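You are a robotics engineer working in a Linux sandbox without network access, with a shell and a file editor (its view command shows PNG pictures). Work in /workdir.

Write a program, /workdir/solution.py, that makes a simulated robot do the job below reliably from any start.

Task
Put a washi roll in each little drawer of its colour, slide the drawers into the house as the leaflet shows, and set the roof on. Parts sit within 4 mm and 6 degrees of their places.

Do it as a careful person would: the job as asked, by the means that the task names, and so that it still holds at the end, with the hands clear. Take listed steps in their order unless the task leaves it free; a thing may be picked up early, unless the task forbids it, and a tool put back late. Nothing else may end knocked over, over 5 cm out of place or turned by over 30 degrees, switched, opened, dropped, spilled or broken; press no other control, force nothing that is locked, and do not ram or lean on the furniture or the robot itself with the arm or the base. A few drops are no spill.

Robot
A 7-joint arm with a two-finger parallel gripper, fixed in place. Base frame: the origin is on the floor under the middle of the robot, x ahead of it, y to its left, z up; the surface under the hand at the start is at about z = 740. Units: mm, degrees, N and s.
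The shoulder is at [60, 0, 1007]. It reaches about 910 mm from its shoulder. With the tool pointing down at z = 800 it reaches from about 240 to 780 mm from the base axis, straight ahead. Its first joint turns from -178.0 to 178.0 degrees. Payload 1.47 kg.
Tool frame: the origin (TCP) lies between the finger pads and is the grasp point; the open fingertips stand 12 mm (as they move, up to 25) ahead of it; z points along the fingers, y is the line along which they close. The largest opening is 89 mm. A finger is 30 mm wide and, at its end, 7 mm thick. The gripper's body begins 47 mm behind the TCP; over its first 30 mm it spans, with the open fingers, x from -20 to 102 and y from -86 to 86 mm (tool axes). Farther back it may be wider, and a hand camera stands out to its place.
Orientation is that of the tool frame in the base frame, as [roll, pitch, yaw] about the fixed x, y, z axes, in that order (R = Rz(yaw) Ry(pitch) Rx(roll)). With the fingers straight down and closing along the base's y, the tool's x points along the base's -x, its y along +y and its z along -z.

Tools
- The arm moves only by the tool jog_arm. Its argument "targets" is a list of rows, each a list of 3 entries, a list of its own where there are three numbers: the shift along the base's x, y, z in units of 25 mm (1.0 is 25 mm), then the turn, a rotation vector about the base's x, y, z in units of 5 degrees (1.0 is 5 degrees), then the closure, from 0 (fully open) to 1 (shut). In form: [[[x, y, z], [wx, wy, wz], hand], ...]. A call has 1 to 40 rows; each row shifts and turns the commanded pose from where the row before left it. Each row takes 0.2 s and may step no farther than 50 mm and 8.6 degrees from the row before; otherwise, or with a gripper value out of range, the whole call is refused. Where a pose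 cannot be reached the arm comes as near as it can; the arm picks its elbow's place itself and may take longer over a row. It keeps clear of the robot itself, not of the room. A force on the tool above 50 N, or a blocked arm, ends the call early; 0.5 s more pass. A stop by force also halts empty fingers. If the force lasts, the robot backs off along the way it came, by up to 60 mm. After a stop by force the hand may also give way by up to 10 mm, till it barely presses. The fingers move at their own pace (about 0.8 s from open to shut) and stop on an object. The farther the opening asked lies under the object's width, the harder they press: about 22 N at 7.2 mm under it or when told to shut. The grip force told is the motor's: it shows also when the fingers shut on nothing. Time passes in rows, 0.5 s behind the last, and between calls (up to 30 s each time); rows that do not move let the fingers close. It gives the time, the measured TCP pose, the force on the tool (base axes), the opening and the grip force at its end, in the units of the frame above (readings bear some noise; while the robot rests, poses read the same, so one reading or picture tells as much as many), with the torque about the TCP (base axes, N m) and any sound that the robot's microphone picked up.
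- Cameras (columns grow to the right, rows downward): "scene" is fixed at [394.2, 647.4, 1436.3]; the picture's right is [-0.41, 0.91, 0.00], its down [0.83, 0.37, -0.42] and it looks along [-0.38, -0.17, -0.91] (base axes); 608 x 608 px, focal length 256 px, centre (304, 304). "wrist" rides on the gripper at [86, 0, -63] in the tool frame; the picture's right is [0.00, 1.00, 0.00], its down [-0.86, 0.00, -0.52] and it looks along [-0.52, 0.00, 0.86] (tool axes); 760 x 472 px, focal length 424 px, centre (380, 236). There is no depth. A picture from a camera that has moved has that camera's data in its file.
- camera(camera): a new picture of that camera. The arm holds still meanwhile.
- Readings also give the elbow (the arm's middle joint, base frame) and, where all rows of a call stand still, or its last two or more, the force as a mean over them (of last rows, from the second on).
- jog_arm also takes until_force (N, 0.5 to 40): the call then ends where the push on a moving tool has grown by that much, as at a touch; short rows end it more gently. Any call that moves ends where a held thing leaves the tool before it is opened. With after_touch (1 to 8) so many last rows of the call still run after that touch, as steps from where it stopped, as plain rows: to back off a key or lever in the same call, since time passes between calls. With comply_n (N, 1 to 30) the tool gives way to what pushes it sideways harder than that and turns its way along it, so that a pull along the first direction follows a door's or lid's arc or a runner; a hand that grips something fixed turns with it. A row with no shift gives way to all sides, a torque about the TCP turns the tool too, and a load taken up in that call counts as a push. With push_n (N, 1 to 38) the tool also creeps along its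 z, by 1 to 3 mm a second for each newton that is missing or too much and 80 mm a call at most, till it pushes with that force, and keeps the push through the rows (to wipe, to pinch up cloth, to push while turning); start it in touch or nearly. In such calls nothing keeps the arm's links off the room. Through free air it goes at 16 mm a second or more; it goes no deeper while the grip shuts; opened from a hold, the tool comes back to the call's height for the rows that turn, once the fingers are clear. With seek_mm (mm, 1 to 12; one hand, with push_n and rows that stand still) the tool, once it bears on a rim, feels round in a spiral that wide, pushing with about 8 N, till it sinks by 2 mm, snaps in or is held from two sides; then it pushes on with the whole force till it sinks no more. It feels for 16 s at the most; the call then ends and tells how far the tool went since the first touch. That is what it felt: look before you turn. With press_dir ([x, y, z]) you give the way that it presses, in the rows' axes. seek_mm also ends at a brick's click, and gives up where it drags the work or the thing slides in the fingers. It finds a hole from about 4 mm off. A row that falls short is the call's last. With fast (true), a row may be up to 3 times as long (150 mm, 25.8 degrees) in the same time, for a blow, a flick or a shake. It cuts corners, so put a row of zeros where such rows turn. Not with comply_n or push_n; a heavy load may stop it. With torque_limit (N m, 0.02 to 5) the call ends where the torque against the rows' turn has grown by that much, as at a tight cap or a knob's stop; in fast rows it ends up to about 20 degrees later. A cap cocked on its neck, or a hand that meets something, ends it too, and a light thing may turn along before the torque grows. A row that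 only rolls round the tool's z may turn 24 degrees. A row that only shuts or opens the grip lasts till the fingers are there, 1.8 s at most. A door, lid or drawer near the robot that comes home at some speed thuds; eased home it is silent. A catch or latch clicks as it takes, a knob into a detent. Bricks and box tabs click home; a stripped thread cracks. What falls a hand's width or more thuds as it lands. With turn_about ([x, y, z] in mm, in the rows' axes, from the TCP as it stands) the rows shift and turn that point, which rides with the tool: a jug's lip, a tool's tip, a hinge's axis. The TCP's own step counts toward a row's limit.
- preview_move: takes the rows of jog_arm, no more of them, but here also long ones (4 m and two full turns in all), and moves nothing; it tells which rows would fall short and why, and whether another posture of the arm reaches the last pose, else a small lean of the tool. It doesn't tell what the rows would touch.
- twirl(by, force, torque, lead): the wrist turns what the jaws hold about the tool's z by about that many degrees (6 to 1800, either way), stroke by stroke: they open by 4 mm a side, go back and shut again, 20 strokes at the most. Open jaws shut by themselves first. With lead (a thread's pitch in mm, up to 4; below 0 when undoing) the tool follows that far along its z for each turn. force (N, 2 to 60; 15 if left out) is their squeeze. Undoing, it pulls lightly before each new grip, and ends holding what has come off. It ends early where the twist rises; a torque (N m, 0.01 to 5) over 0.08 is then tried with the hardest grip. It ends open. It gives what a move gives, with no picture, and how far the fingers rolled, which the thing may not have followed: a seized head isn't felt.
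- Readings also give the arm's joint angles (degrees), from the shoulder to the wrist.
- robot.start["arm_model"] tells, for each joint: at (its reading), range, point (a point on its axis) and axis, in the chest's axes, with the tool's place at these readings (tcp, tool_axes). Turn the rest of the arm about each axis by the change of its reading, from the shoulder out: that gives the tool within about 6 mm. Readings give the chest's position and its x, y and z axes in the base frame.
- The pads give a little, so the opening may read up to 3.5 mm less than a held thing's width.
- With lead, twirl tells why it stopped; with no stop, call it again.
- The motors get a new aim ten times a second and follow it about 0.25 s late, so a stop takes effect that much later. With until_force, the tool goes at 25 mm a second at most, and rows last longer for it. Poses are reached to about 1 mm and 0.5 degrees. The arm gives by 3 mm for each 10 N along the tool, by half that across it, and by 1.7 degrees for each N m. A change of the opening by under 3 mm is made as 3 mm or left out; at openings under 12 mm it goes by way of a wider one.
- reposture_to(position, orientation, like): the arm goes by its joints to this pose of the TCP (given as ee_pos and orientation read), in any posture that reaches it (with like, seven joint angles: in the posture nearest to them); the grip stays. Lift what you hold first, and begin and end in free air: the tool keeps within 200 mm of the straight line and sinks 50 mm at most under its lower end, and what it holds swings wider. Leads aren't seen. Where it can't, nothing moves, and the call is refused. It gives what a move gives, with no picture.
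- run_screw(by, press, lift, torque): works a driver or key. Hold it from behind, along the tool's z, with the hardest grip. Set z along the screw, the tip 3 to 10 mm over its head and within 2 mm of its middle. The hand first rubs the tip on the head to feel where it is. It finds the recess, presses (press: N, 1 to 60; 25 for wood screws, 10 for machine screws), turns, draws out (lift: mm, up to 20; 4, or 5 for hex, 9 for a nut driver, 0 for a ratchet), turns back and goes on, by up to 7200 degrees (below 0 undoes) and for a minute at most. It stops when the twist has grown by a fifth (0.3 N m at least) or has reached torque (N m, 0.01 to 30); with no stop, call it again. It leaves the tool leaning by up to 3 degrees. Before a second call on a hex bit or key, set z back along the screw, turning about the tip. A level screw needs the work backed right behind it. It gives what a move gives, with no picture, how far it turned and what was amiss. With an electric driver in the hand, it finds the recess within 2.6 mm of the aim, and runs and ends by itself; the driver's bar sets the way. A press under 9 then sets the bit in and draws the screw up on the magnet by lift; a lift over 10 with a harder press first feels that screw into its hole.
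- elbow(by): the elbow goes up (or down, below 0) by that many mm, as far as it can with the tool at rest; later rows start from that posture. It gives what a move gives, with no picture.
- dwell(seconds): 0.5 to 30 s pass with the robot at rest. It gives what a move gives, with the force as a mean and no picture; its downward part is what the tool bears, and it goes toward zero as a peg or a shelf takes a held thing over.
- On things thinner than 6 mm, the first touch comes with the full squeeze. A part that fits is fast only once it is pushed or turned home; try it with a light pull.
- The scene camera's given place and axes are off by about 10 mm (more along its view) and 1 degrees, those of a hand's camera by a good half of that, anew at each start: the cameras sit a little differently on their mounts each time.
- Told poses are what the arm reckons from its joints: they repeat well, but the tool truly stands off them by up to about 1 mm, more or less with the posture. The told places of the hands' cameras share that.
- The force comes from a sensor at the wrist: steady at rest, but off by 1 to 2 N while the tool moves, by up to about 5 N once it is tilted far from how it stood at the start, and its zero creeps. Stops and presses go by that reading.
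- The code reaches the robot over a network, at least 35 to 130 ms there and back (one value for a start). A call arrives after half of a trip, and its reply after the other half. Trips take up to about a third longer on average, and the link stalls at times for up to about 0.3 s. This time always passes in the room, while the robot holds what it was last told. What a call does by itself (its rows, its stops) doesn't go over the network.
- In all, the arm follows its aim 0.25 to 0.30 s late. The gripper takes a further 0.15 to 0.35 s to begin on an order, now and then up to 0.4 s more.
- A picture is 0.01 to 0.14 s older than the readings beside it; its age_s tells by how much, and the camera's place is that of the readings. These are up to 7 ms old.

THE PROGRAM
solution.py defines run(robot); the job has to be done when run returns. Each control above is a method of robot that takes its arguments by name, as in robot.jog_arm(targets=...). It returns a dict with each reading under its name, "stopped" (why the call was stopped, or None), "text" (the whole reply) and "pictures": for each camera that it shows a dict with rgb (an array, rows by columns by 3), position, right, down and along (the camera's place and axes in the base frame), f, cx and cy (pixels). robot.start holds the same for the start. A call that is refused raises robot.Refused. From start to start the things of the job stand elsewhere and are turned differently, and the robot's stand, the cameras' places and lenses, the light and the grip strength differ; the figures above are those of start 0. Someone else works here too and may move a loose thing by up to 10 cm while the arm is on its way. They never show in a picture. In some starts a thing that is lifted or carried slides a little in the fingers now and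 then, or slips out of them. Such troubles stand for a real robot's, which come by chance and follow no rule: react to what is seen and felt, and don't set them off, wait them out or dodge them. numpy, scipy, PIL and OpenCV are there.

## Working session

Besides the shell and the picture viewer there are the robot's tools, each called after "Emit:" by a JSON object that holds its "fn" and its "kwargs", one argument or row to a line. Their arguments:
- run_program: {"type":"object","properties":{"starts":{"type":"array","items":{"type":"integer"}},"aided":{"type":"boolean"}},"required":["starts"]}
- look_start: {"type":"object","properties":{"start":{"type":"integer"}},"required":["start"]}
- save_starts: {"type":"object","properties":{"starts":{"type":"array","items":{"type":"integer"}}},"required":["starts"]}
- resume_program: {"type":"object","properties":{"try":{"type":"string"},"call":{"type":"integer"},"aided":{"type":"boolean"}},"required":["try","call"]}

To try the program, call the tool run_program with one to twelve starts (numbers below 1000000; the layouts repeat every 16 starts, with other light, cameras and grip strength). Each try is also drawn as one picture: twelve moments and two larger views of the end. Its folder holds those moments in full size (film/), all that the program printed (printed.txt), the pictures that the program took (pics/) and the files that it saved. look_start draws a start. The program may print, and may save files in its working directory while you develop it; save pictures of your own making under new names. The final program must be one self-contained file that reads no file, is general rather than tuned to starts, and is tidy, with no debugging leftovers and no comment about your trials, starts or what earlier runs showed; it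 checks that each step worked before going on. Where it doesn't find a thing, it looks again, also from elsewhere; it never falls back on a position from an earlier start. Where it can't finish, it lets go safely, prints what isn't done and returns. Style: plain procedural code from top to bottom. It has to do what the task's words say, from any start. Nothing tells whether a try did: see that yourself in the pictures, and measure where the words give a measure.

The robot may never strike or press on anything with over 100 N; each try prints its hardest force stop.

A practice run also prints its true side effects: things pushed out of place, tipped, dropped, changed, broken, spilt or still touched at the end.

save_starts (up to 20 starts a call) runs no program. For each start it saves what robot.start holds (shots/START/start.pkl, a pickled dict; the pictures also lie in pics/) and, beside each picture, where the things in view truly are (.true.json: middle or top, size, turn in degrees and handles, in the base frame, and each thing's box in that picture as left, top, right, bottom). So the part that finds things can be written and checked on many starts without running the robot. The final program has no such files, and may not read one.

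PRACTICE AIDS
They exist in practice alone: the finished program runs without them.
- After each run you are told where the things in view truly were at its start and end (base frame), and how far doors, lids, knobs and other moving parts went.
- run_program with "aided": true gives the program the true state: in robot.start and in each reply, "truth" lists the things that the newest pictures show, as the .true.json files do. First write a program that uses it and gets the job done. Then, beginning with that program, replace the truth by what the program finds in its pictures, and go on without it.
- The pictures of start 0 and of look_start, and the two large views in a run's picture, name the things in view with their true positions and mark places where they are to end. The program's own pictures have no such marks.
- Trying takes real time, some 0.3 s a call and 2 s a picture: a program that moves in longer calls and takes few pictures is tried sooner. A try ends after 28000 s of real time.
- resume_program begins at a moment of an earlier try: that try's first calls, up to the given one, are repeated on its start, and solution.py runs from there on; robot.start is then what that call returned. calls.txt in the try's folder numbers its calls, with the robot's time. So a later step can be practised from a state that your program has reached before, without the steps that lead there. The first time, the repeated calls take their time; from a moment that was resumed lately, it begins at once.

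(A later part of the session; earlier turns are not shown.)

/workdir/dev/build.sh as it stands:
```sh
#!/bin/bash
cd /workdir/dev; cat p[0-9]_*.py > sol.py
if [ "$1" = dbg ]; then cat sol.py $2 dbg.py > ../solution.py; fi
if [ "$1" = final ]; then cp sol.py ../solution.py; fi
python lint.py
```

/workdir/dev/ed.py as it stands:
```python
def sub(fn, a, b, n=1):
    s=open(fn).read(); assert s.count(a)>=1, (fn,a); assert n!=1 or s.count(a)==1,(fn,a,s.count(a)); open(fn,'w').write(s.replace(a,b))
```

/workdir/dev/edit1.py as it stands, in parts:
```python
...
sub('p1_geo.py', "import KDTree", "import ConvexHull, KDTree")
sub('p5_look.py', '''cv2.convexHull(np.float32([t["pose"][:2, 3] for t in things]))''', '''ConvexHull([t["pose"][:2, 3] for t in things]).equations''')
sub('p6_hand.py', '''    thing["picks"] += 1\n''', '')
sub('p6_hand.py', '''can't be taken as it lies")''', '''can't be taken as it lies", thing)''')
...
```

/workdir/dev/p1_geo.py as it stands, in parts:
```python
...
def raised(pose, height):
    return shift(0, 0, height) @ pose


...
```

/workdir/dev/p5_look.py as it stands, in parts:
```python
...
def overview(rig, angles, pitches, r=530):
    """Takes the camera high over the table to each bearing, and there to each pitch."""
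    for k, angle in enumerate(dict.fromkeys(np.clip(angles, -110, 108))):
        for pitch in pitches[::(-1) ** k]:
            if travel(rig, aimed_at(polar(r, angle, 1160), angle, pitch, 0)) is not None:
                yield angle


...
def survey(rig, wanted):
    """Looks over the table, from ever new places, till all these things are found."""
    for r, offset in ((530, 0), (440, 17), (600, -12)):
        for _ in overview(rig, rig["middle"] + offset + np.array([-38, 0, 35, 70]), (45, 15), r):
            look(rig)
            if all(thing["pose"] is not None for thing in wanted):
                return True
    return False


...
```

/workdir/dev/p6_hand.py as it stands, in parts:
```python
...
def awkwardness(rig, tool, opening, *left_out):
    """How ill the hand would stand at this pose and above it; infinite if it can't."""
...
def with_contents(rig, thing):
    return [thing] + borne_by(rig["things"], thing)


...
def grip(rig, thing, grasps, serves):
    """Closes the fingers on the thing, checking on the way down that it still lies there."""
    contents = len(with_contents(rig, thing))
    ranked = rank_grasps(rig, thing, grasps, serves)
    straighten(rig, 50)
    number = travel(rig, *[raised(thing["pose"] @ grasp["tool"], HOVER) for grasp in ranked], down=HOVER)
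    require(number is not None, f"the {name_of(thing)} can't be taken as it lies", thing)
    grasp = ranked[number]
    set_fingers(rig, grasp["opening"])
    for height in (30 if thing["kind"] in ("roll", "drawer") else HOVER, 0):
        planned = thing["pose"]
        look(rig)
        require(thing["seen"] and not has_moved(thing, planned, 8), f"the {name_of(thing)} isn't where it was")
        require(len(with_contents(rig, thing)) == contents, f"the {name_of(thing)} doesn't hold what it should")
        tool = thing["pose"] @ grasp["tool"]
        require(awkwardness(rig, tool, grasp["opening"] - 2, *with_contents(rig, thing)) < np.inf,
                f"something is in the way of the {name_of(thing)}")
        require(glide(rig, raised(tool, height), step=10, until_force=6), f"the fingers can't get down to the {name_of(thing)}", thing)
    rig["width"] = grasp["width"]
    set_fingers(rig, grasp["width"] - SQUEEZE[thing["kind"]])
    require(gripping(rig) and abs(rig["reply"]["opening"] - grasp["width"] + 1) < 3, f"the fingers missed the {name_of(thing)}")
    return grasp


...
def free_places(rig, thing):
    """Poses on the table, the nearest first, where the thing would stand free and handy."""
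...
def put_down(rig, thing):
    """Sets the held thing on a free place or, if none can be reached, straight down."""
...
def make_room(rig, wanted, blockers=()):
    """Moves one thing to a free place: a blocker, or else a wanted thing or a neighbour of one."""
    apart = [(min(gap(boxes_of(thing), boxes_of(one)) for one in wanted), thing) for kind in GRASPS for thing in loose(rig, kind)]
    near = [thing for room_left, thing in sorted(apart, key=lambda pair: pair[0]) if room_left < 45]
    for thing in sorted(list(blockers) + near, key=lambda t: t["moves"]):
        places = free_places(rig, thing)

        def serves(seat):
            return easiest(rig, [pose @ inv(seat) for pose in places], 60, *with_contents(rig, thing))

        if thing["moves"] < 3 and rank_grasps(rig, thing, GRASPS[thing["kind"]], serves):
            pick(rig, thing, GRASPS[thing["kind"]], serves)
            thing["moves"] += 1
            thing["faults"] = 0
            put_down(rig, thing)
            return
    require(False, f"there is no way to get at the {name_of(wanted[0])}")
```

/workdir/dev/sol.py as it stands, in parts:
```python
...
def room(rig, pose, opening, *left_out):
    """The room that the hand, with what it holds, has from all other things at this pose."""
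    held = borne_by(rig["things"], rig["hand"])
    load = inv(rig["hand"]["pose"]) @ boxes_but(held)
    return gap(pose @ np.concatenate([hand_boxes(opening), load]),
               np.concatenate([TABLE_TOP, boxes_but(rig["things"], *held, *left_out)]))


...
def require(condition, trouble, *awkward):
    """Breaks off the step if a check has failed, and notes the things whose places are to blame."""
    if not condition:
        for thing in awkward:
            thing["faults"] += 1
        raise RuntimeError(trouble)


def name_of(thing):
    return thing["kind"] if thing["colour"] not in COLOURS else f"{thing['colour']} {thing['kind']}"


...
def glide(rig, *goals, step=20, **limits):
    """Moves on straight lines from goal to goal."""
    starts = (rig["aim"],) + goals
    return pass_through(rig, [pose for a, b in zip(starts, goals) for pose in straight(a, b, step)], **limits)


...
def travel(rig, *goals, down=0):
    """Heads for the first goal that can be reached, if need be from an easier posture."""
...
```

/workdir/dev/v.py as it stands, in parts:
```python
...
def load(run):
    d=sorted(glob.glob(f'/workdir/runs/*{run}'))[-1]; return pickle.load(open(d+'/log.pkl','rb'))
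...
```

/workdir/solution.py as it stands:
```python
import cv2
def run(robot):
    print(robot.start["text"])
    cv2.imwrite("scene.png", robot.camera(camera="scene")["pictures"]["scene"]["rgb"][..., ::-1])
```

```bash
cd /workdir/dev; cat p7_job.py; cat mock.py
```

```text
# ---------------------------------------------------------------- rolls into drawers

def drop_poses(rig, drawer, seat):
    """Tool poses that hold a roll over the drawer's middle, with the fingers just above its rim."""
    height = 24 - at(inv(seat), oblong(15, 24, tips_ahead(30)))[:, 2].min()
    poses = [raised(drawer["pose"] @ shift(0, 0, 2) @ turn(yaw * Z) @ inv(seat), height - 2) for yaw in range(0, 360, 20)]
    return easiest(rig, poses, 38, drawer, *borne_by(rig["things"], rig["hand"]))


def nearest_turn(rig, tools):
    return min(tools, key=lambda tool: norm(turn_of(inv(rig["hand"]["pose"]) @ tool)))


def fill(rig, drawer, roll):
    """Puts the roll into the drawer."""
    pick(rig, roll, ROLL_GRASPS, lambda seat: drop_poses(rig, drawer, seat))
    for _ in range(4):
        find(rig, drawer)
        planned = drawer["pose"]
        require(travel(rig, *[raised(tool, 40) for tool in drop_poses(rig, drawer, roll["seat"])], down=40) is not None,
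                f"the {name_of(drawer)} can't be reached with its roll", drawer)
        check_hold(rig, roll)
        if drawer["seen"] and not has_moved(drawer, planned, 8) and (tools := drop_poses(rig, drawer, roll["seat"])):
            break
    else:
        require(False, f"the {name_of(drawer)} doesn't show where it should")
    require(glide(rig, nearest_turn(rig, tools), step=10, until_force=6), "the roll met something above its drawer")
    let_go(rig, roll)
    attach(roll, drawer, drawer["pose"] @ shift(0, 0, 2))
    glide(rig, raised(rig["hand"]["pose"], 50))
    look(rig)
    if not roll["seen"] and roll["parent"] is drawer:
        lose(roll, rig["things"])
    require(roll["seen"], f"the {name_of(roll)} doesn't show in its drawer")


def empty_drawers(rig):
    return [thing for thing in rig["things"] if thing["kind"] == "drawer"
            and not any(roll["colour"] == thing["colour"] for roll in borne_by(rig["things"], thing))]


def fill_next(rig):
    """Fills the drawer that has the shortest way from a roll of its colour."""
    pairs = [(drawer, roll) for drawer in empty_drawers(rig) for roll in loose(rig, "roll")
             if roll["colour"] == drawer["colour"] and not borne_by(rig["things"], drawer)]
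    require(pairs, "a roll lies in a drawer of another colour")
    pairs.sort(key=lambda pair: norm(middle(pair[0]) - middle(pair[1])) + 300 * (pair[0]["faults"] + pair[1]["faults"]))
    for drawer, roll in pairs:
        if rank_grasps(rig, roll, ROLL_GRASPS, lambda seat: drop_poses(rig, drawer, seat)):
            fill(rig, drawer, roll)
            return
    drawer, roll = pairs[0]
    make_room(rig, [drawer if rank_grasps(rig, roll, ROLL_GRASPS, lambda seat: True) else roll])


# ---------------------------------------------------------------- drawers into the house

AT_THE_DOOR = (-8, 2, 8)
DEPTH = 20.0
FLUSH = 2.2


def sill_of(rig, cell):
    """The frame at the middle of a cell's sill, with y into the house."""
    return rig["house"]["pose"] @ shift((cell[1] - 1) * CELL_PITCH[0], HOUSE_FACE, CELL_FLOOR + cell[0] * CELL_PITCH[1])


def entering(depth, clear=0.0, tilt=0.0):
    """A drawer's pose in a sill's frame: it is this deep inside and this far clear of the sill and
    of one wall, and it is tilted so that the lower corner by that wall leads."""
    slant = turn(0.6 * tilt * Z) @ turn(tilt * X)
    return shift(21 - 0.7 * clear, min(depth, 0), clear) @ slant @ shift(-21, max(depth, 0) - 25, 0)


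def can_enter(rig, drawer, cell, seat):
    """Whether there is reach and room to bring the drawer into the cell when it is held so."""
    left_out = with_contents(rig, drawer)
    others = boxes_but(rig["things"], *left_out, *with_contents(rig, rig["house"]))
    poses = [sill_of(rig, cell) @ entering(*stage) for stage in (AT_THE_DOOR, (2, 0, 8), (-20,), (DEPTH,))]
    return all(awkwardness(rig, pose @ inv(seat), 47, *left_out) < np.inf and gap(boxes_of(drawer, pose), others) > 4
               for pose in poses)


def cells_in_reach(rig, pose):
    """Whether a drawer could be brought into each open cell if the house stood so, with no parts in the way."""
    house = dict(rig["house"], pose=pose)
    bare = dict(rig, house=house, things=[rig["leaflet"], house])
    return all(any(can_enter(bare, {"kind": "drawer"}, cell, grasp["seat"]) for grasp in FRONT_GRASPS)
               for cell in rig["pattern"] if cell not in rig["cells"])


def shift_house(rig):
    """Draws the house over the table, by as little as will do, to where the arm can get at its cells."""
    house, here = rig["house"], rig["house"]["pose"]
    others = boxes_but(rig["things"], *with_contents(rig, house))
    steps = range(-105, 106, 15)
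    moves = sorted(itertools.product(steps, steps, (0, 10, -10, 20, -20)), key=lambda move: norm(np.multiply(move, (1, 1, 1.5))))
    poses = (shift(x, y, 0) @ here @ turn(yaw * Z) for x, y, yaw in moves)
    handy = (pose for pose in poses if over_table(rig, pose[:3, 3], 30) and cells_in_reach(rig, pose @ shift(0, -15, 0))
             and cells_in_reach(rig, pose) and all(gap(boxes_of(house, on), others) > 4 for on in straight(here, pose, 15)))
    goal = next(itertools.islice(handy, 5 * house["moves"], None), None)
    if goal is None:
        make_room(rig, [house])
        return
    grip(rig, house, HOUSE_GRASPS, lambda seat: easiest(rig, [goal @ inv(seat)], 62, *with_contents(rig, house)))
    house["moves"] += 1
    house["faults"] = 0
    seat = inv(rig["hand"]["pose"]) @ house["pose"]
    glide(rig, raised(goal @ inv(seat), 1), step=4, until_force=7)
    set_fingers(rig, rig["width"] + 9)
    house.update(pose=raised(rig["hand"]["pose"] @ seat, -1), distance=np.inf)
    glide(rig, raised(rig["hand"]["pose"], 50))
    face_cell(rig, (1, 1), 250)


def measure_house(rig, view):
    """Fits the house to a picture that shows a part of it; false if it doesn't fit."""
    house = rig["house"]
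    if house["pose"] is None:
        return False
    fitted = max((fit(view, house, boxes_but(rig["things"], house), SPREAD["house"], (*wide, 7, 5, 3, 2, 1.5))
                  for wide in ((), (16, 12, 9))), key=lambda t: t["support"])
    if fitted["support"] > 0.55:
        house["pose"] = fitted["pose"]
        follow(rig["things"])
    return fitted["support"] > 0.55


def house_stands(rig, within):
    """Takes a picture; false if it doesn't show the house within so many mm of where it was."""
    house, planned, load = rig["house"], rig["house"]["pose"], load_of(rig)
    rig["view"] = check_hold(rig, load) if load else look(rig)
    if measure_house(rig, rig["view"]):
        return not has_moved(house, planned, within)
    if house["pose"] is not None:
        lose(house, rig["things"])
    return False


def approach(rig, drawer, cell):
    """Brings the held drawer before its cell. It hides the house there, so that is measured from above first."""
    house = rig["house"]
    find(rig, house)
    side = cell[1] - 1 or np.sign(at(inv(house["pose"]), middle(drawer))[0])
    lookouts = [house["pose"] @ shift(x, HOUSE_FACE - 45, z) @ inv(drawer["seat"])
                for x, z in ((70 * side, 85), (-70 * side, 85), (0, 115))]
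    require(can_enter(rig, drawer, cell, drawer["seat"]) and travel(rig, *lookouts) is not None,
            "the house can't be reached with the drawer", house)
    if not house_stands(rig, 8) or not can_enter(rig, drawer, cell, drawer["seat"]):
        return False
    door = sill_of(rig, cell) @ entering(*AT_THE_DOOR) @ inv(drawer["seat"])
    glide(rig, raised(door, (rig["hand"]["pose"] - door)[2, 3]))
    require(glide(rig, door, step=10, until_force=6), "the drawer met something in front of the house")
    check_hold(rig, drawer)
    return house["pose"] is not None


def enter(rig, drawer, cell):
    """Sets the drawer's leading corner on the sill and slides it in, bearing lightly on the cell's
    floor: against the ceiling it would lift the house. False if it is drawn back instead."""
    sill, zero = sill_of(rig, cell), np.array(rig["reply"]["mean force"])

    def move(*stages, step=3):
        glide(rig, *[sill @ entering(*stage) @ inv(drawer["seat"]) for stage in stages], step=step)
        return rig["reply"]["mean force"] - zero

    def depth_past(frame):
        return at(inv(frame), middle(drawer))[1] + 25

    depth, touched = 0, False
    if norm(move((-3, 2, 8), (2, 2, 8))) < 0.7:
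        for _ in range(4):
            sill = raised(sill, -0.6)
            if touched := move((2, 0, 8))[2] > 0.45:
                break
    if touched:
        sill = raised(sill, at(inv(sill) @ drawer["pose"], [21, 23, 0])[2] - 0.4)
        borne = move((7, 0, 5), (13, 0, 0))[2]
        for goes_left in (2, 1, 0):
            depth = depth_past(sill_of(rig, cell)) if measure_house(rig, take_view(rig)) else depth
            if depth < 8 or depth > DEPTH - 2.5 or not goes_left:
                break
            sill = sill @ shift(0, depth_past(sill) - depth, -0.7 if borne < -0.3 else 0.5 if borne > 2 else 0)
            borne = move((depth + 0.5,), (DEPTH,))[2]
    return depth > 11 or move((-14, 0.5, 2), step=5)[2] < -0.8


def slide_in(rig, drawer, cell):
    """Brings the drawer part way into the cell and lets it go there."""
    house = rig["house"]
    pick(rig, drawer, FRONT_GRASPS, lambda seat: can_enter(rig, drawer, cell, seat))
    require(any(approach(rig, drawer, cell) and enter(rig, drawer, cell) for _ in range(6)),
            f"the {name_of(drawer)} doesn't go into its cell")
    rig["begun"] = drawer, cell
    let_go(rig, drawer)
    attach(drawer, house, drawer["pose"])
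    glide(rig, shift(-32 * house["pose"][:3, 1]) @ rig["hand"]["pose"], step=10)


def stands_out(rig, cell):
    """How far the cell's drawer stands out in the last picture, going by the lower edge of its
    front, or None if it doesn't show."""
    view, depths = rig["view"], np.arange(-3, 45, 0.5)
    strips = [[[[x, -out, side * z] for x in (-18, -15, -12, -9, 9, 12, 15, 18) for z in (0.7, 1.5, 2.5)]
               for out in depths] for side in (1, -1)]
    mask = coloured(view, rig["pattern"][cell]).astype(np.float32)
    above, below = sample(mask, pixels(view, at(sill_of(rig, cell), strips))).mean(2)
    return depths[np.argmax(above - below)] if max(above - below) > 0.55 else None


def face_cell(rig, cell, distance=210):
    """Takes a picture of the cell from in front and above, and measures the house in it."""
    house = rig["house"]
    for _ in range(3):
        find(rig, house)
        front = at(sill_of(rig, cell), [0, -5, 5])
        poses = [aimed_at(front, yaw_of(house["pose"]) - 90 + aside, pitch, distance)
                 for aside in (0, 20, -20) for pitch in (-12, -6, 0, 6, 12)]
        require(travel(rig, *poses) is not None, "the house's front can't be looked at", house)
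        if house_stands(rig, 25):
            return
    require(False, "the house doesn't show where it should")


def push_home(rig, drawer, cell):
    """Pushes the drawer by its knob, with shut fingers, till a picture shows it flush. It droops
    while it stands out, so the fingers rise as they push, or it would jam."""
    house = rig["house"]
    for _ in range(4):
        face_cell(rig, cell)
        out = stands_out(rig, cell)
        if out is None:
            rig["begun"] = None
            if drawer["parent"] is house:
                lose(drawer, rig["things"])
        require(out is not None, f"the {name_of(drawer)} isn't in its cell")
        attach(drawer, house, sill_of(rig, cell) @ shift(0, 25 - out, 0))
        if out < FLUSH:
            rig["begun"], rig["cells"][cell], house["faults"] = None, drawer, 0
            return
        droop = min(1.3 * (out + 11) / (50 - out) - 0.3, 5.5)
        start, *push = (sill_of(rig, cell) @ shift(0, -11 - y, 6 - z) @ pointing_down(-90) @ shift(15, 0, -tips_ahead(0))
                        for y, z in ((out + 6, droop), (out + 1, droop), (0.8 * out, 0), (0.2, 0)))
        set_fingers(rig, 0)
        require(travel(rig, raised(start, 25)) is not None, "there is no room to push the drawer", house)
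        if glide(rig, start, step=10, until_force=6):
            glide(rig, *push, step=4, until_force=8)
        attach(drawer, house, sill_of(rig, cell) @ shift(0, 25, 0))
        glide(rig, shift(-12 * house["pose"][:3, 1]) @ rig["hand"]["pose"])
    require(False, f"the {name_of(drawer)} doesn't go home")


def stow_next(rig):
    """Slides a drawer into the lowest row that has an open cell, the nearest drawer first."""
    open_cells = [cell for cell in sorted(rig["pattern"]) if cell not in rig["cells"]]
    pairs = [(drawer, cell) for cell in open_cells if cell[0] == open_cells[0][0]
             for drawer in loose(rig, "drawer") if drawer["colour"] == rig["pattern"][cell]]
    pairs.sort(key=lambda pair: norm(middle(pair[0]) - forecourt(rig)[0, :3, 3]) + 300 * pair[0]["faults"])
    for drawer, cell in pairs:
        if rank_grasps(rig, drawer, FRONT_GRASPS, lambda seat: can_enter(rig, drawer, cell, seat)):
            slide_in(rig, drawer, cell)
            return
    blockers = [thing for thing in loose(rig, "drawer") + [rig["roof"]] if gap(boxes_of(thing), forecourt(rig)) < 0]
    make_room(rig, [drawer for drawer, _ in pairs], blockers)


def check_cells(rig):
    """Looks whether all drawers are still flush; one that isn't counts as only begun."""
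    face_cell(rig, (1, 1), 250)
    for cell in rig["cells"]:
        out = stands_out(rig, cell)
        if out is None or out > FLUSH + 1:
            rig["begun"] = rig["cells"].pop(cell), cell
            require(False, f"the {name_of(rig['begun'][0])} doesn't show flush in its cell")


# ---------------------------------------------------------------- the roof

def roof_poses(rig, seat):
    poses = [rig["house"]["pose"] @ shift(0, 0, HOUSE_TOP) @ turn(yaw * Z) @ inv(seat) for yaw in (0, 180)]
    return easiest(rig, poses, 66, *with_contents(rig, rig["roof"]))


def lower_roof(rig, place):
    """Lowers the held roof on to its place. Where it lands on the block that its socket should
    take, it is lifted and tried a little to the side; false if it never drops."""
    roof = rig["roof"]
    glide(rig, raised(place, 25) @ inv(roof["seat"]), step=15)
    for r, angle in [(0, 0)] + [(r, angle) for r in (2, 4) for angle in range(90, 450, 120 // r)]:
        check_hold(rig, roof)
        goal = shift(at(turn(angle * Z), r * X)) @ place @ inv(roof["seat"])
        glide(rig, raised(goal, 14), step=5)
        require(not glide(rig, raised(goal, -7), step=2, until_force=8), "there is no house under the roof")
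        if (rig["hand"]["pose"] - goal)[2, 3] < 4.8:
            return True
        glide(rig, raised(rig["hand"]["pose"], 7), step=4)
    return False


def set_roof(rig):
    """Sets the roof on. It hides what is under it, so the house is measured from beside it."""
    roof, house = rig["roof"], rig["house"]
    if not rank_grasps(rig, roof, ROOF_GRASPS, lambda seat: roof_poses(rig, seat)):
        make_room(rig, [roof])
        return
    pick(rig, roof, ROOF_GRASPS, lambda seat: roof_poses(rig, seat))
    for _ in range(4):
        find(rig, house)
        beside = [shift(side * house["pose"][:3, 1] + 30 * Z) @ tool
                  for side in (-115, 115, -85, 85) for tool in roof_poses(rig, roof["seat"])]
        require(travel(rig, *beside) is not None, "the house can't be reached with the roof", house)
        if house_stands(rig, 10) and roof_poses(rig, roof["seat"]):
            break
    else:
        require(False, "the house doesn't show beside the roof")
    require(lower_roof(rig, nearest_turn(rig, roof_poses(rig, roof["seat"])) @ roof["seat"]),
            "the roof doesn't come to sit on the house")
    let_go(rig, roof)
    glide(rig, raised(rig["hand"]["pose"], 70))
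    face_cell(rig, (2, 1), 270)
    require(roof["seen"], "the roof doesn't show on the house")
    seat = inv(house["pose"]) @ roof["pose"]
    require(norm(seat[:3, 3] - (HOUSE_TOP - 1.5) * Z) < 4 and lean_of(seat) < 3 and abs(wrap(2 * yaw_of(seat))) < 8,
            "the roof doesn't sit true")
    attach(roof, house, roof["pose"])


# ---------------------------------------------------------------- the job

def recover(rig):
    """Takes the hand up out of the way, and sets down what it holds."""
    if load_of(rig) is None and gripping(rig):
        set_fingers(rig, rig["reply"]["opening"] + 9)
    if rig["hand"]["pose"][2, 3] < CRUISE:
        glide(rig, raised(rig["hand"]["pose"], 15 if load_of(rig) else 50), step=12)
    if load_of(rig):
        put_down(rig, load_of(rig))


def take_next_step(rig):
    """Does the one thing that is due as matters stand."""
    lost = [thing for thing in rig["things"] if thing["pose"] is None and thing["parent"] is None]
    awkward = [thing for thing in rig["things"][2:] if thing["faults"] > 1 and thing["parent"] is None]
    if "table" not in rig:
        learn_the_table(rig)
    elif rig["begun"] and rig["house"]["faults"] < 2:
        push_home(rig, *rig["begun"])
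    elif lost:
        find(rig, lost[0])
    elif awkward:
        make_room(rig, awkward[:1])
    elif empty_drawers(rig):
        look_at(rig, middle(rig["house"]), 330)
        if all(thing["pose"] is not None for thing in rig["things"]):
            fill_next(rig)
    elif rig["house"]["faults"] > (1 if rig["begun"] else 2) or not cells_in_reach(rig, rig["house"]["pose"]):
        shift_house(rig)
    elif len(rig["cells"]) < 9:
        stow_next(rig)
    else:
        check_cells(rig)
        if rig["roof"]["pose"] is not None:
            set_roof(rig)


def run(robot):
    things = list_things()
    rig = {"robot": robot, "things": things, "leaflet": things[0], "house": things[1], "roof": things[2], "hand": {},
           "aim": np.eye(4), "closure": 0.0, "mount": np.eye(4), "pattern": None, "cells": {}, "begun": None}
    note(rig, robot.start)
    work(rig)


def work(rig):
    troubles = []
    while not troubles or troubles.count(max(troubles)) < 8 and len(troubles) < 40:
        try:
            recover(rig)
            while rig["roof"]["parent"] is not rig["house"]:
                take_next_step(rig)
            print("Done: the drawers are filled and in the house, and the roof is on.")
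            return
        except (RuntimeError, rig["robot"].Refused) as trouble:
            print(f"Trouble: {trouble}.")
            troubles.append(len(rig["cells"]) - len(empty_drawers(rig)))
    with contextlib.suppress(RuntimeError, rig["robot"].Refused):
        recover(rig)
    print(f"Not done: {len(empty_drawers(rig))} drawers lack their rolls, {9 - len(rig['cells'])} aren't in the house,"
          " and the roof isn't on.")
"""mock.py a b : planning-only simulation on random layouts"""
import os; os.environ['OMP_NUM_THREADS']='1'; os.environ['OPENBLAS_NUM_THREADS']='1'
import sys, time, io, pickle, traceback, contextlib, collections
import sol
from sol import *
np.set_printoptions(linewidth=200,suppress=True,precision=1)
PAT={(r,c):dict(t="teal",y="yellow",p="pink")[row[c]] for r,row in enumerate(("typ","ypt","pty")) for c in range(3)}
def layout(seed):
    if seed<16: return [p for k,c,p in pickle.load(open('layouts.pkl','rb'))[seed]]
    g=np.random.default_rng(seed); U=g.uniform; T=list_things()
    while True:
        yaw=[U(-12,16),U(-12,16),U(-95,-78),U(-70,-20),U(-170,-100)][g.integers(5)]
        rob=np.array([U(-300,130),U(-800,-545),0])
        F=shift(60,0,TABLE)@turn(yaw*Z)@shift(-rob); T[0]['pose']=F
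        ok=True
        for k,t in enumerate(T[1:],1):
            for n in range(200):
                (x0,x1,y0,y1),(r0,r1)={'house':((-95,95,-265,-135),(330,640)),'roof':((180,360,-185,-35),(400,795)),'drawer':((-500,-100,-430,-40),(215,770)),'roll':((50,490,-465,-40),(300,818))}[t['kind']]
                t['pose']=F@shift(U(x0,x1),U(y0,y1),0 if k==1 else 6)@turn(U(0,360)*Z); p=t['pose'][:3,3]
                if n==0 and k in(1,2) and not r0<radius(p)<r1: break
                if r0<radius(p)<r1 and bearing(p)<142 and not (bearing(p)>104 and radius(p)<345) and -140<bearing(p) and gap(boxes_of(t),boxes_but(T[:k]))>14: break
            else: ok=False
            if not ok or not r0<radius(p)<r1: ok=False; break
        if ok and radius(at(F,[-300,-230,0]))>280 and bearing(at(F,[-300,-230,0]))<126 and radius(at(F,[280,-250,0]))<680: break
    moved=[]
    for k in ([1] if U()<0.4 else [])+list(g.integers(2,21,g.integers(0,3))):
        for n in range(30):
            a=U(0,7); p=shift(*(U(50,100)*np.array([np.cos(a),np.sin(a)])),0)@T[k]['pose']@turn(U(-25,25)*Z); q=p[:3,3]
            if gap(boxes_of(T[k],p),boxes_but(T,T[k]))>4 and (280 if k==1 else 215)<radius(q)<{'house':700,'roof':795,'drawer':770,'roll':818}[T[k]['kind']] and not(bearing(q)>104 and radius(q)<345) and at(inv(F),q)[1]>-470: T[k]['pose']=p; break
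    return [t['pose'] for t in T]
class Refused(Exception): pass
W={}
def bad(p,roll):
    r,b=radius(p[:3,3]),bearing(p[:3,3]); fl=p[:3,3]-247*p[:3,2]
    return reach_left(p)<-8 or reach_left(p)>470 or radius(fl)<150 or abs(roll)>193 or (b>106 and r<325) or (b>110 and roll<-150 and r<520) or (b>106 and roll>75 and r<500)
class Robot:
    Refused=Refused
    def __init__(s,b): s.p=arm_pose([490,b,1045,0,0,0]); s.g=0; s.roll=0; s.t=0; s.start=s.reply()
    def reply(s):
        o=WIDEST*(1-s.g); f=W.get('closing',0) 
        return dict(ee_pos=s.p[:3,3].copy(),orientation=Rotation.from_matrix(s.p[:3,:3]).as_euler('xyz',degrees=True),opening=f-1 if f and o<f else o,grasp_force=20 if f and o<f else 0,stopped=None,clock=s.t,text='',
                    elbow=SHOULDER+[0,0,290],**{'joint angles':[0,0,0,0,0,0,s.roll],'mean force':[0,0,0]})
    def rows(s,T):
        p,roll=s.p,s.roll; assert 1<=len(T)<=40
        for d,w,g in T:
            q=turn(5*np.array(w))@shift(-p[:3,3])@p; q[:3,3]=p[:3,3]+25*np.array(d); p=q
            roll+=wrap(arm_coordinates(p)[3]-roll); yield p,roll,g
    def jog_arm(s,targets,**k):
        for d,w,g in targets:
            if norm(d)>2.001 or norm(w)>8.6/5: raise Refused(f'row too long {norm(d)*25} {norm(w)*5}')
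        for p,roll,g in list(s.rows(targets)):
            if bad(p,roll): W['short']+=1; break
            s.p,s.roll,s.g=p,roll,g; s.t+=0.2; rig=W.get('rig')
            if rig:
                load=load_of(rig)
                if load and W['travel']:
                    P=p@load['seat']; low=[t for t in rig['things'] if t['parent'] is None]
                    if norm((P-W['from'])[:2,3])>8 and norm((p-W['to'])[:2,3])>45:
                        W['carry']+=1; W['over']+=distance_from_above(P[None,:3,3],boxes_but(low))[0]<HALF_SIZE[load['kind']]*0.85; W['high']+=P[2,3]>TABLE+95
        s.t+=0.6; return s.reply()
    def preview_move(s,targets): return {'text':'short' if any(bad(p,r) for p,r,g in s.rows(targets)) else 'every row'}
    def reposture_to(s,position,orientation,like):
        s.p=shift(position); s.p[:3,:3]=Rotation.from_euler('xyz',orientation,degrees=True).as_matrix(); s.roll=0; return s.reply()
CAM=shift(LENS); CAM[:3,:3]=Rotation.from_matrix(np.column_stack([Y,[-0.856,0,-0.518],SIGHT])).as_matrix()
def m_view(rig):
    W['rig']=rig; tool=rig['hand']['pose']; W['pics']+=1
    return dict(pose=tool@CAM,told=tool@CAM,f=424,centre=np.array([379.5,235.5]),fingers=tool@finger_boxes(rig['reply']['opening']+3.5*gripping(rig)))
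def truth(t):
    return t if t['pose'] is not None else dict(t,pose=t['last'] if t['last'] is not None else W['poses'][[id(x) for x in W['rig']['things']].index(id(t))])
def vis(view,t):
    T=[truth(x) for x in W['rig']['things'] if x is not t and x['parent'] is not t]; q=truth(t); rows=facing_edges(view,q)[0]
    k=in_sight(view,at(q['pose'],rows[:,0]),np.concatenate([boxes_of(q),boxes_but(T)])); return k.sum()/max(len(k),1),k.sum()
def m_update(view,things):
    for t in things[1:]:
        t['seen']=False
        if t['parent'] is None:
            d=norm(middle(truth(t))-view['pose'][:3,3])
            if d<650 and in_picture(view,pixels(view,middle(truth(t)))*0.7+0.3*view['centre']) and vis(view,t)[0]>(0.5 if t['pose'] is None else 0.3): t.update(pose=truth(t)['pose'],seen=True)
        elif t['kind']=='roll' and t['parent'].get('seen'):
            d=t['parent']; t['seen']=in_sight(view,at(d['pose'],circle(11,17)),np.concatenate([d['pose']@WALLS,boxes_but(things,d,t)])).all()
    follow(things)
def m_search(view,t,o,spread=None):
    s=vis(view,t)[0]; return dict(truth(t),support=0.9,shown=s) if s>(0.35 if t['kind']=='leaflet' else 0.5) else None
def m_pattern(view,l):
    P=at(l['pose']@SHEET,[[x,y,0] for x in range(-75,6,8) for y in range(28,74,8)]); return PAT if in_sight(view,P,boxes_but([truth(t) for t in W['rig']['things'][1:]])).all() else None
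def m_hold(rig,t):
    v=m_view(rig); m_update(v,rig['things']); return v
def m_measure(rig,view):
    if rig['house']['pose'] is None: return False
    n=vis(view,rig['house'])[1]; W['least']=min(W['least'],n); return n>22
def m_enter(rig,d,cell):
    return glide(rig,*[sill_of(rig,cell)@entering(*s)@inv(d['seat']) for s in ((2,0,8),(DEPTH,))])
def m_out(rig,cell):
    d=rig['begun'][0] if rig['begun'] and rig['begun'][1]==cell else rig['cells'][cell]; S=sill_of(rig,cell); out=25-(inv(S)@d['pose'])[1,3]
    k=in_sight(rig['view'],at(S,[[x,-out-0.3,1] for x in (-18,-15,-12,-9,9,12,15,18)]),boxes_but(rig['things'],*with_contents(rig,rig['house'])))
    return out if k.mean()>0.6 else None
def m_lower(rig,place): return glide(rig,raised(place,25)@inv(rig['roof']['seat']),place@inv(rig['roof']['seat']))
_fingers,_grip,_travel,_room,_shift=sol.set_fingers,sol.grip,sol.travel,sol.make_room,sol.shift_house
def m_fingers(rig,o):
    if sys._getframe(1).f_code.co_name=='grip' and o<sys._getframe(1).f_locals['grasp']['width']: W['closing']=rig['width']
    elif o>W['closing']: W['closing']=0
    _fingers(rig,o)
def m_travel(rig,*g,**k):
    l=load_of(rig); W['travel']=bool(l and g)
    if l and g: W['from']=l['pose']; W['to']=g[0]
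    try: return _travel(rig,*g,**k)
    finally: W['travel']=False
def m_room(rig,w,*a): W['rooms']+=1; W['log'].append('room '+name_of(w[0])); _room(rig,w,*a)
def m_shift(rig):
    h=rig['house']['pose']; _shift(rig); W['log'].append(f"shift {norm((rig['house']['pose']-h)[:3,3]):.0f}")
for k,v in dict(take_view=m_view,update_things=m_update,search=m_search,read_pattern=m_pattern,check_hold=m_hold,measure_house=m_measure,enter=m_enter,stands_out=m_out,lower_roof=m_lower,set_fingers=m_fingers,travel=m_travel,make_room=m_room,shift_house=m_shift,
    fit_mount=lambda views,h,m:(m,W['poses'][1],[0.9])).items(): setattr(sol,k,v)
def one(seed):
    W.clear(); W.update(poses=layout(seed),closing=0,short=0,carry=0,over=0,high=0,pics=0,rooms=0,least=999,travel=False,log=[]); h=W['poses'][1]
    R=Robot(np.clip(bearing(h[:3,3])+np.random.default_rng(seed).uniform(-10,25),-100,100)); t0=time.time(); out=io.StringIO()
    with contextlib.redirect_stdout(out):
        try: sol.run(R)
        except Exception: print('CRASH',traceback.format_exc()[-700:])
    lines=out.getvalue().strip().split('\n'); c=collections.Counter(x.replace('Trouble: ','') for x in lines[:-1])
    print(seed,'ok' if lines[-1].startswith('Done') else 'FAIL '+lines[-1],f"h {radius(h[:3,3]):.0f},{bearing(h[:3,3]):.0f},{wrap(yaw_of(h)+90-bearing(h[:3,3])):.0f} t {R.t:.0f} cpu {time.time()-t0:.0f} over {W['over']}/{W['high']}/{W['carry']} least {W['least']}",W['log'] or '',dict(c) or '',flush=True)
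if __name__=='__main__':
    for s in (range(int(sys.argv[1]),int(sys.argv[2]),int(sys.argv[3])) if len(sys.argv)==4 else map(int,sys.argv[1].split(','))): one(s)
```

```bash
cd /workdir/dev; cat old4/p[0-9]_*.py > ../solution.py; python - <<'E'
import pickle,glob
s=pickle.load(open(sorted(glob.glob('/workdir/shots/*/start.pkl'))[0],'rb'))
for j in s['arm_model']['joints'] if 'joints' in s['arm_model'] else s['arm_model'].items(): print(j)
E
cat m0.txt m1.txt | sort -n | cut -c1-230 | head -100
```

```text
('at', [98.79, 5.8, 0.12, 97.12, -0.05, 77.1, -81.02])
('range', [[-175.0, 175.0], [-116.0, 118.0], [-175.0, 175.0], [-3.0, 181.0], [-175.0, 175.0], [-95.0, 178.0], [-175.0, 175.0]])
('point', [[60.0, 0.0, 0.0], [60.0, 0.0, 0.0], [55.5, 29.2, 291.5], [47.4, 80.8, 286.2], [-6.9, 427.8, 285.2], [-6.9, 427.8, 285.2], [-18.7, 502.8, 188.1]])
('axis', [[0.0, 0.0, 1.0], [-0.9883, -0.1527, 0.0], [-0.0154, 0.0998, 0.9949], [-0.988, -0.1548, 0.0002], [-0.1509, 0.9629, -0.2236], [-0.9879, -0.155, -0.0007], [0.0007, -0.0002, -1.0]])
('slides', [False, False, False, False, False, False, False])
('tcp', [-18.5, 502.8, 38.3])
('tool_axes', [[-1.0, 0.0012, -0.0007], [0.0012, 1.0, -0.0002], [0.0007, -0.0002, -1.0]])
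4 ok h 474,-29,156 t 905 cpu 44 over 53/248/650 least 178 ['room teal drawer'] {"the teal drawer can't be reached with its roll.": 2}
5 ok h 442,-33,-163 t 849 cpu 18 over 19/0/599 least 178 ['room teal drawer', 'room yellow drawer'] {"the yellow drawer can't be taken as it lies.": 2}
6 ok h 468,77,-112 t 868 cpu 14 over 17/0/549 least 178 ['room teal drawer', 'room yellow drawer', 'room yellow drawer'] {"the teal drawer can't be taken as it lies.": 2, "the yellow drawer can't be taken as it lies.": 4}
7 ok h 571,80,-131 t 772 cpu 13 over 10/0/536 least 178  
8 FAIL Not done: 0 drawers lack their rolls, 1 aren't in the house, and the roof isn't on. h 504,73,139 t 822 cpu 15 over 23/78/621 least 178 ['room pink drawer', 'room pink drawer', 'room pink drawer', 'room pink drawer'] {"the p
9 ok h 567,82,-1 t 858 cpu 15 over 10/31/560 least 178 ['room teal drawer'] {"the teal drawer can't be taken as it lies.": 2}
10 ok h 532,77,-139 t 766 cpu 9 over 0/0/525 least 178  
11 ok h 384,-15,92 t 828 cpu 11 over 0/0/712 least 178  
12 ok h 471,73,65 t 937 cpu 14 over 19/0/860 least 244 ['room yellow drawer', 'room pink drawer'] {"the yellow drawer can't be taken as it lies.": 2, "the pink drawer can't be taken as it lies.": 2}
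13 ok h 504,76,74 t 860 cpu 12 over 12/0/713 least 178 ['room yellow drawer'] {"the yellow drawer can't be taken as it lies.": 2}
14 ok h 493,73,-175 t 802 cpu 14 over 12/0/556 least 178 ['room teal drawer'] {"the teal drawer can't be taken as it lies.": 2}
15 ok h 613,52,-145 t 840 cpu 10 over 2/0/506 least 178 ['shift 42', 'room teal drawer', 'room pink drawer'] 
16 ok h 452,18,45 t 884 cpu 13 over 1/0/675 least 178 ['room pink drawer', 'room pink drawer', 'room pink drawer'] 
17 ok h 474,-14,118 t 905 cpu 30 over 0/20/769 least 178 ['room teal drawer'] {"the teal drawer can't be reached with its roll.": 2}
18 ok h 404,22,115 t 794 cpu 10 over 0/0/619 least 178  
19 FAIL Not done: 0 drawers lack their rolls, 5 aren't in the house, and the roof isn't on. h 355,52,-83 t 652 cpu 33 over 3/20/467 least 178 ['room yellow drawer'] {"the yellow drawer can't be reached with its roll.": 2, 'somethi
20 ok h 375,45,-93 t 811 cpu 23 over 3/26/580 least 178  {"the yellow drawer can't be reached with its roll.": 1}
21 ok h 514,-34,21 t 841 cpu 12 over 10/38/706 least 178  
22 ok h 427,85,180 t 878 cpu 12 over 3/0/528 least 244 ['room yellow drawer', 'room teal drawer', 'room pink drawer', 'room pink drawer', 'room pink drawer'] {"the yellow drawer can't be taken as it lies.": 2}
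23 ok h 524,-58,-108 t 833 cpu 10 over 1/0/605 least 178 ['room yellow drawer', 'room pink drawer'] 
24 ok h 562,11,-116 t 804 cpu 10 over 1/0/521 least 178 ['room teal drawer', 'room pink drawer'] 
25 ok h 347,17,-125 t 780 cpu 11 over 0/0/499 least 178 ['room teal drawer'] 
26 ok h 514,-2,159 t 786 cpu 10 over 7/0/496 least 178 ['room yellow drawer'] 
27 ok h 526,32,-124 t 810 cpu 9 over 7/0/583 least 244 ['room pink drawer'] 
28 ok h 478,-74,106 t 845 cpu 11 over 0/0/687 least 178 ['shift 15'] 
29 ok h 465,-86,-83 t 770 cpu 9 over 0/0/533 least 178  
30 FAIL Not done: 0 drawers lack their rolls, 5 aren't in the house, and the roof isn't on. h 511,-38,-19 t 574 cpu 8 over 43/0/467 least 244  {'something is in the way of the pink drawer.': 8}
31 ok h 628,97,-26 t 871 cpu 12 over 19/0/487 least 178 ['room yellow roll', 'room pink drawer', 'room teal drawer', 'room pink drawer'] {"the pink drawer can't be taken as it lies.": 2}
32 ok h 578,-64,62 t 870 cpu 16 over 16/16/620 least 178 ['room yellow drawer', 'room pink drawer'] {"the yellow drawer can't be taken as it lies.": 2}
33 ok h 460,61,130 t 822 cpu 9 over 1/40/690 least 178  
34 ok h 544,41,150 t 766 cpu 9 over 5/0/504 least 178  
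35 ok h 452,-10,-46 t 836 cpu 10 over 9/41/665 least 178  
36 FAIL Not done: 0 drawers lack their rolls, 9 aren't in the house, and the roof isn't on. h 331,6,122 t 389 cpu 8 over 11/0/360 least 999  {'something is in the way of the yellow drawer.': 8}
37 ok h 563,-39,-73 t 882 cpu 11 over 16/45/486 least 244 ['room teal drawer', 'room yellow drawer', 'room pink drawer', 'room pink drawer', 'room pink drawer'] 
38 ok h 526,53,-63 t 873 cpu 18 over 0/16/656 least 244 ['room yellow drawer', 'room yellow drawer'] {"the yellow drawer can't be taken as it lies.": 4}
39 ok h 573,-29,136 t 845 cpu 10 over 0/0/672 least 178 ['shift 15', 'room teal drawer'] 
40 ok h 556,87,52 t 824 cpu 10 over 26/61/640 least 178 ['room pink drawer'] 
41 ok h 579,18,135 t 940 cpu 26 over 0/20/740 least 178 ['room teal drawer', 'shift 15'] {"the teal drawer can't be reached with its roll.": 2}
42 ok h 405,24,119 t 821 cpu 11 over 0/13/680 least 178 ['room teal drawer'] 
43 ok h 528,-35,-20 t 852 cpu 9 over 0/0/631 least 178 ['room teal drawer', 'room yellow drawer'] 
44 ok h 517,5,133 t 806 cpu 9 over 3/22/669 least 178  
45 ok h 474,15,-141 t 792 cpu 10 over 0/0/554 least 178 ['room yellow drawer'] 
46 ok h 436,-19,-39 t 820 cpu 10 over 0/0/638 least 178  
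47 ok h 403,67,-57 t 821 cpu 13 over 29/22/451 least 244 ['room pink drawer', 'room yellow drawer'] {"the pink drawer can't be taken as it lies.": 2, "the yellow drawer can't be taken as it lies.": 2}
48 ok h 439,-47,51 t 846 cpu 9 over 0/0/686 least 178 ['room teal drawer'] 
49 ok h 554,-63,-39 t 817 cpu 10 over 0/0/493 least 178 ['room pink drawer', 'room pink drawer'] 
50 ok h 557,21,71 t 838 cpu 10 over 0/0/560 least 178 ['room yellow drawer', 'room pink drawer', 'room pink drawer'] 
51 FAIL Not done: 9 drawers lack their rolls, 9 aren't in the house, and the roof isn't on. h 417,-17,-41 t 647 cpu 8 over 0/0/21 least 999  {"the pink roll doesn't show in its drawer.": 1, "the pink roll can't be found.": 7}
52 ok h 448,-86,-178 t 783 cpu 10 over 0/0/513 least 178 ['room teal drawer'] 
53 ok h 515,75,98 t 932 cpu 16 over 6/70/815 least 178 ['room yellow drawer', 'room pink drawer', 'room pink drawer'] {"the pink drawer can't be taken as it lies.": 4}
54 ok h 630,40,179 t 831 cpu 11 over 17/0/499 least 178 ['shift 85', 'room teal drawer', 'room yellow drawer'] 
55 ok h 421,74,-82 t 887 cpu 14 over 2/0/645 least 178 ['room yellow drawer', 'room pink drawer', 'room yellow drawer'] {"the yellow drawer can't be taken as it lies.": 2, "the pink drawer can't be taken as it lies.": 2}
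56 ok h 481,72,18 t 813 cpu 10 over 7/0/635 least 178  
57 ok h 401,26,78 t 949 cpu 38 over 0/20/683 least 178 ['room yellow drawer', 'room yellow drawer', 'room pink drawer'] {"the yellow drawer can't be reached with its roll.": 2}
58 ok h 441,-37,6 t 793 cpu 10 over 0/0/580 least 178  
59 ok h 465,66,-178 t 951 cpu 22 over 27/79/746 least 178 ['shift 30', 'room pink drawer', 'room yellow drawer', 'room teal drawer', 'room pink drawer'] {"the pink drawer can't be taken as it lies.": 2, "the yellow drawer can't be
60 FAIL Not done: 9 drawers lack their rolls, 9 aren't in the house, and the roof isn't on. h 404,15,-162 t 646 cpu 8 over 0/0/0 least 999  {'not all the parts can be found.': 8}
61 ok h 426,-24,-146 t 813 cpu 13 over 24/0/575 least 244 ['room pink drawer'] 
62 ok h 401,-2,-65 t 867 cpu 38 over 23/92/596 least 244 ['room pink drawer'] {"the pink drawer can't be reached with its roll.": 2}
63 ok h 603,33,-170 t 829 cpu 10 over 0/0/614 least 178 ['shift 54', 'room yellow drawer'] 
64 ok h 425,7,124 t 834 cpu 13 over 6/0/634 least 178 ['room pink drawer'] 
65 ok h 479,-24,-137 t 812 cpu 10 over 7/0/672 least 244  
66 ok h 479,-40,-160 t 794 cpu 17 over 23/80/489 least 178 ['room pink drawer'] {"the pink drawer can't be taken as it lies.": 2}
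67 ok h 570,26,89 t 791 cpu 9 over 0/0/576 least 178  
68 ok h 579,61,53 t 893 cpu 11 over 5/0/737 least 178 ['room yellow drawer', 'room teal drawer', 'room yellow drawer'] 
69 ok h 512,60,-80 t 791 cpu 11 over 12/0/461 least 178 ['room teal drawer'] 
70 ok h 409,-50,51 t 919 cpu 12 over 57/134/873 least 178 ['room teal drawer'] 
71 ok h 497,74,-58 t 767 cpu 11 over 0/0/468 least 178 ['room teal drawer'] 
72 ok h 561,52,172 t 793 cpu 9 over 3/0/536 least 178 ['shift 21'] 
73 ok h 578,6,9 t 971 cpu 11 over 0/58/687 least 178 ['room pink drawer', 'room pink drawer'] {'the drawer met something in front of the house.': 3}
74 ok h 545,104,45 t 908 cpu 13 over 77/168/750 least 178 ['room yellow drawer', 'room teal drawer', 'room yellow drawer'] 
75 ok h 413,79,-69 t 808 cpu 15 over 38/26/504 least 178 ['room teal drawer', 'room yellow drawer'] {"the yellow drawer can't be taken as it lies.": 2}
76 ok h 550,92,-138 t 835 cpu 14 over 6/17/540 least 178 ['room teal drawer', 'room pink drawer'] {"the teal drawer can't be taken as it lies.": 2, "the pink drawer can't be taken as it lies.": 2}
77 ok h 656,94,-109 t 852 cpu 12 over 9/0/545 least 178 ['shift 30', 'room teal drawer', 'room pink drawer'] 
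78 ok h 561,-12,-38 t 812 cpu 12 over 36/51/523 least 178 ['room yellow drawer', 'room yellow drawer'] 
79 ok h 521,-76,-174 t 822 cpu 11 over 1/0/625 least 178 ['room pink drawer'] 
80 ok h 431,77,-44 t 771 cpu 12 over 9/78/536 least 178  
81 ok h 519,4,-24 t 994 cpu 15 over 0/0/623 least 178 ['room yellow drawer', 'room yellow drawer', 'room yellow drawer', 'room yellow drawer', 'room yellow drawer', 'room yellow drawer', 'room pink drawer', 'room pink drawer'] 
82 ok h 332,-55,-149 t 876 cpu 12 over 0/0/622 least 244 ['room pink drawer', 'room pink drawer', 'room pink drawer'] 
83 ok h 520,17,165 t 825 cpu 12 over 2/0/569 least 178 ['room pink drawer', 'room pink drawer'] 
84 ok h 445,58,-89 t 772 cpu 12 over 10/64/457 least 178 ['room teal drawer'] 
85 ok h 456,-15,69 t 864 cpu 12 over 6/0/604 least 178 ['room pink drawer', 'room pink drawer', 'room pink drawer'] 
86 ok h 561,19,39 t 881 cpu 13 over 31/0/679 least 178 ['room yellow drawer', 'room yellow drawer', 'room yellow drawer'] 
```

```bash
cd /workdir/dev; python - <<'E'
from ed import sub
sub('p6_hand.py','''        require(awkwardness(rig, tool, grasp["opening"] - 2, *with_contents(rig, thing)) < np.inf,
                f"something is in the way of the {name_of(thing)}")
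''','''        require(room(rig, tool, grasp["opening"], *with_contents(rig, thing)) > 0,
                f"something is in the way of the {name_of(thing)}", thing)
''')
sub('p6_hand.py','''    for thing in sorted(list(blockers) + near, key=lambda t: t["moves"]):
        places = free_places(rig, thing)
''','''    for thing in sorted(list(blockers) + near, key=lambda t: t["moves"]):
        elsewhere = [place for place in rig["places"] if norm(place - thing["pose"][:3, 3]) > 45]
        places = free_places(dict(rig, places=elsewhere), thing)
''')
sub('p6_hand.py','''            thing["moves"] += 1
            thing["faults"] = 0
            put_down(rig, thing)
''','''            thing.update(moves=thing["moves"] + 1, faults=0)
            put_down(rig, thing, elsewhere)
''')
E
grep -n "put_down\|free_places" p*.py; cat mplot.py
```

```text
p6_hand.py:140:def free_places(rig, thing):
p6_hand.py:150:def put_down(rig, thing):
p6_hand.py:155:        tools = easiest(rig, [pose @ inv(thing["seat"]) for pose in free_places(rig, thing)], opening, *with_contents(rig, thing))
p6_hand.py:176:        places = free_places(dict(rig, places=elsewhere), thing)
p6_hand.py:184:            put_down(rig, thing, elsewhere)
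p7_job.py:337:        put_down(rig, load_of(rig))
from mock import *
import mock
def plot(T,title=''):
    im=np.full((700,700,3),255,np.uint8); c=T[1]['pose'][:2,3]*0.8+0.2*SHOULDER[:2]; P=lambda p:tuple(np.int32([350+(p[0]-c[0])*0.62,350-(p[1]-c[1])*0.62]))
    col=dict(teal=(0,140,140),yellow=(220,190,0),pink=(240,120,180),red=(200,0,0),cream=(120,120,120))
    for t in T:
        for b in boxes_of(t): cv2.polylines(im,[cv2.convexHull(np.int32([P(p) for p in at(b,list(itertools.product((-1,1),repeat=3)))]))],True,col[t['colour']],1)
    cv2.line(im,P(at(T[1]['pose'],[0,-26,0])),P(at(T[1]['pose'],[0,-70,0])),(0,0,0),1)
    for r in (20,400,800): cv2.circle(im,P(SHOULDER),int(r*0.62),(200,200,200),1)
    cv2.line(im,P(SHOULDER),P(polar(300,134,0)),(0,0,0),1); cv2.putText(im,title,(5,20),0,0.6,(0,0,0),2)
    return im,P
if __name__=='__main__':
    ims=[]
    for s in map(int,sys.argv[1].split(',')):
        paths=[]; _p=sol.pass_through
        def pt(rig,poses,**k):
            l=load_of(rig)
            if l: paths.append((l,[rig['hand']['pose']@l['seat']]+[p@l['seat'] for p in poses]))
            return _p(rig,poses,**k)
        sol.pass_through=pt; one(s); sol.pass_through=_p
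        T0=[dict(t,pose=p) for t,p in zip(list_things(),W['poses'])]; im,P=plot(T0,str(s))
        for t,q in zip(W['rig']['things'],T0):
            if t['pose'] is None: cv2.circle(im,P(q['pose'][:3,3]),25,(255,0,0),2)
            elif t['parent'] is None and t['kind']=='drawer': cv2.circle(im,P(t['pose'][:3,3]),8,(0,0,255),2)
        for l,ps in paths:
            if len(sys.argv)>2 and l['kind']==sys.argv[2]:
                for a,b in zip(ps,ps[1:]): cv2.line(im,P(a[:3,3]),P(b[:3,3]),(255,0,0) if a[2,3]>TABLE+95 else (0,0,255),1,cv2.LINE_AA)
        ims.append(im)
    while len(ims)%2 and len(ims)>1: ims.append(0*ims[0])
    cv2.imwrite('t.png',np.vstack([np.hstack(ims[k:k+2]) for k in range(0,len(ims),2)])[...,::-1])
```

```bash
cd /workdir/dev; python - <<'E'
from ed import sub
sub('p6_hand.py','''        elsewhere = [place for place in rig["places"] if norm(place - thing["pose"][:3, 3]) > 45]
        places = free_places(dict(rig, places=elsewhere), thing)
''','''        rig["places"] = [place for place in rig["places"] if norm(place - thing["pose"][:3, 3]) > 45]
        places = free_places(rig, thing)
''')
sub('p6_hand.py','put_down(rig, thing, elsewhere)','put_down(rig, thing)')
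sub('p5_look.py','''    for r, offset in ((530, 0), (440, 17), (600, -12)):
        for _ in overview(rig, rig["middle"] + offset + np.array([-38, 0, 35, 70]), (45, 15), r):
''','''    for r, angles in ((530, (-38, 0, 35, 70)), (440, (105, 55, 17, -20, -60, -100)), (600, (-80, -50, -12, 23, 58))):
        for _ in overview(rig, rig["middle"] + np.array(angles), (45, 15), r):
''')
sub('p7_job.py','''    glide(rig, raised(door, (rig["hand"]["pose"] - door)[2, 3]))
    require(glide(rig, door, step=10, until_force=6), "the drawer met something in front of the house")
''','''    above = raised(door, (rig["hand"]["pose"] - door)[2, 3])
    require((glide(rig, above) or travel(rig, above) is not None) and glide(rig, door, step=10, until_force=6),
            "the drawer can't be brought before its cell", house)
''')
E
./build.sh; (python mock.py 8,19,30,36,51 > m0.txt &  python mock.py 60,73,81,6,22 > m1.txt; wait); cat m0.txt m1.txt
```

```text
8 ok h 504,73,139 t 840 cpu 16 over 23/78/663 least 178 ['room pink drawer'] {"the pink drawer can't be taken as it lies.": 2}
19 ok h 355,52,-83 t 880 cpu 43 over 23/95/627 least 178 ['room yellow drawer'] {"the yellow drawer can't be reached with its roll.": 2}
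30 ok h 511,-38,-19 t 876 cpu 14 over 53/0/663 least 178 ['room teal drawer', 'room pink drawer', 'room pink drawer'] 
36 ok h 331,6,122 t 799 cpu 14 over 17/0/632 least 178  
51 FAIL Not done: 9 drawers lack their rolls, 9 aren't in the house, and the roof isn't on. h 417,-17,-41 t 675 cpu 11 over 0/0/21 least 999  {"the pink roll doesn't show in its drawer.": 1, "the pink roll can't be found.": 7}
60 ok h 404,15,-162 t 865 cpu 14 over 3/0/569 least 178 ['room yellow drawer', 'room yellow drawer'] 
73 ok h 578,6,9 t 903 cpu 12 over 0/0/549 least 178 ['room pink drawer', 'room pink drawer'] 
81 ok h 519,4,-24 t 981 cpu 17 over 0/0/606 least 178 ['room yellow drawer', 'room yellow drawer', 'room yellow drawer', 'room yellow drawer', 'room yellow drawer', 'room yellow drawer', 'room pink drawer', 'room pink drawer'] 
6 ok h 468,77,-112 t 868 cpu 18 over 17/0/553 least 178 ['room teal drawer', 'room yellow drawer', 'room yellow drawer'] {"the teal drawer can't be taken as it lies.": 2, "the yellow drawer can't be taken as it lies.": 4}
22 ok h 427,85,180 t 878 cpu 15 over 3/0/523 least 178 ['room yellow drawer', 'room teal drawer', 'room pink drawer', 'room pink drawer', 'room pink drawer'] {"the yellow drawer can't be taken as it lies.": 2}
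```

```bash
cd /workdir/dev; python mplot.py 51,81 drawer
```

```text
51 FAIL Not done: 9 drawers lack their rolls, 9 aren't in the house, and the roof isn't on. h 417,-17,-41 t 675 cpu 11 over 0/0/21 least 999  {"the pink roll doesn't show in its drawer.": 1, "the pink roll can't be found.": 7}
81 ok h 519,4,-24 t 981 cpu 17 over 0/0/606 least 178 ['room yellow drawer', 'room yellow drawer', 'room yellow drawer', 'room yellow drawer', 'room yellow drawer', 'room yellow drawer', 'room pink drawer', 'room pink drawer'] 
```

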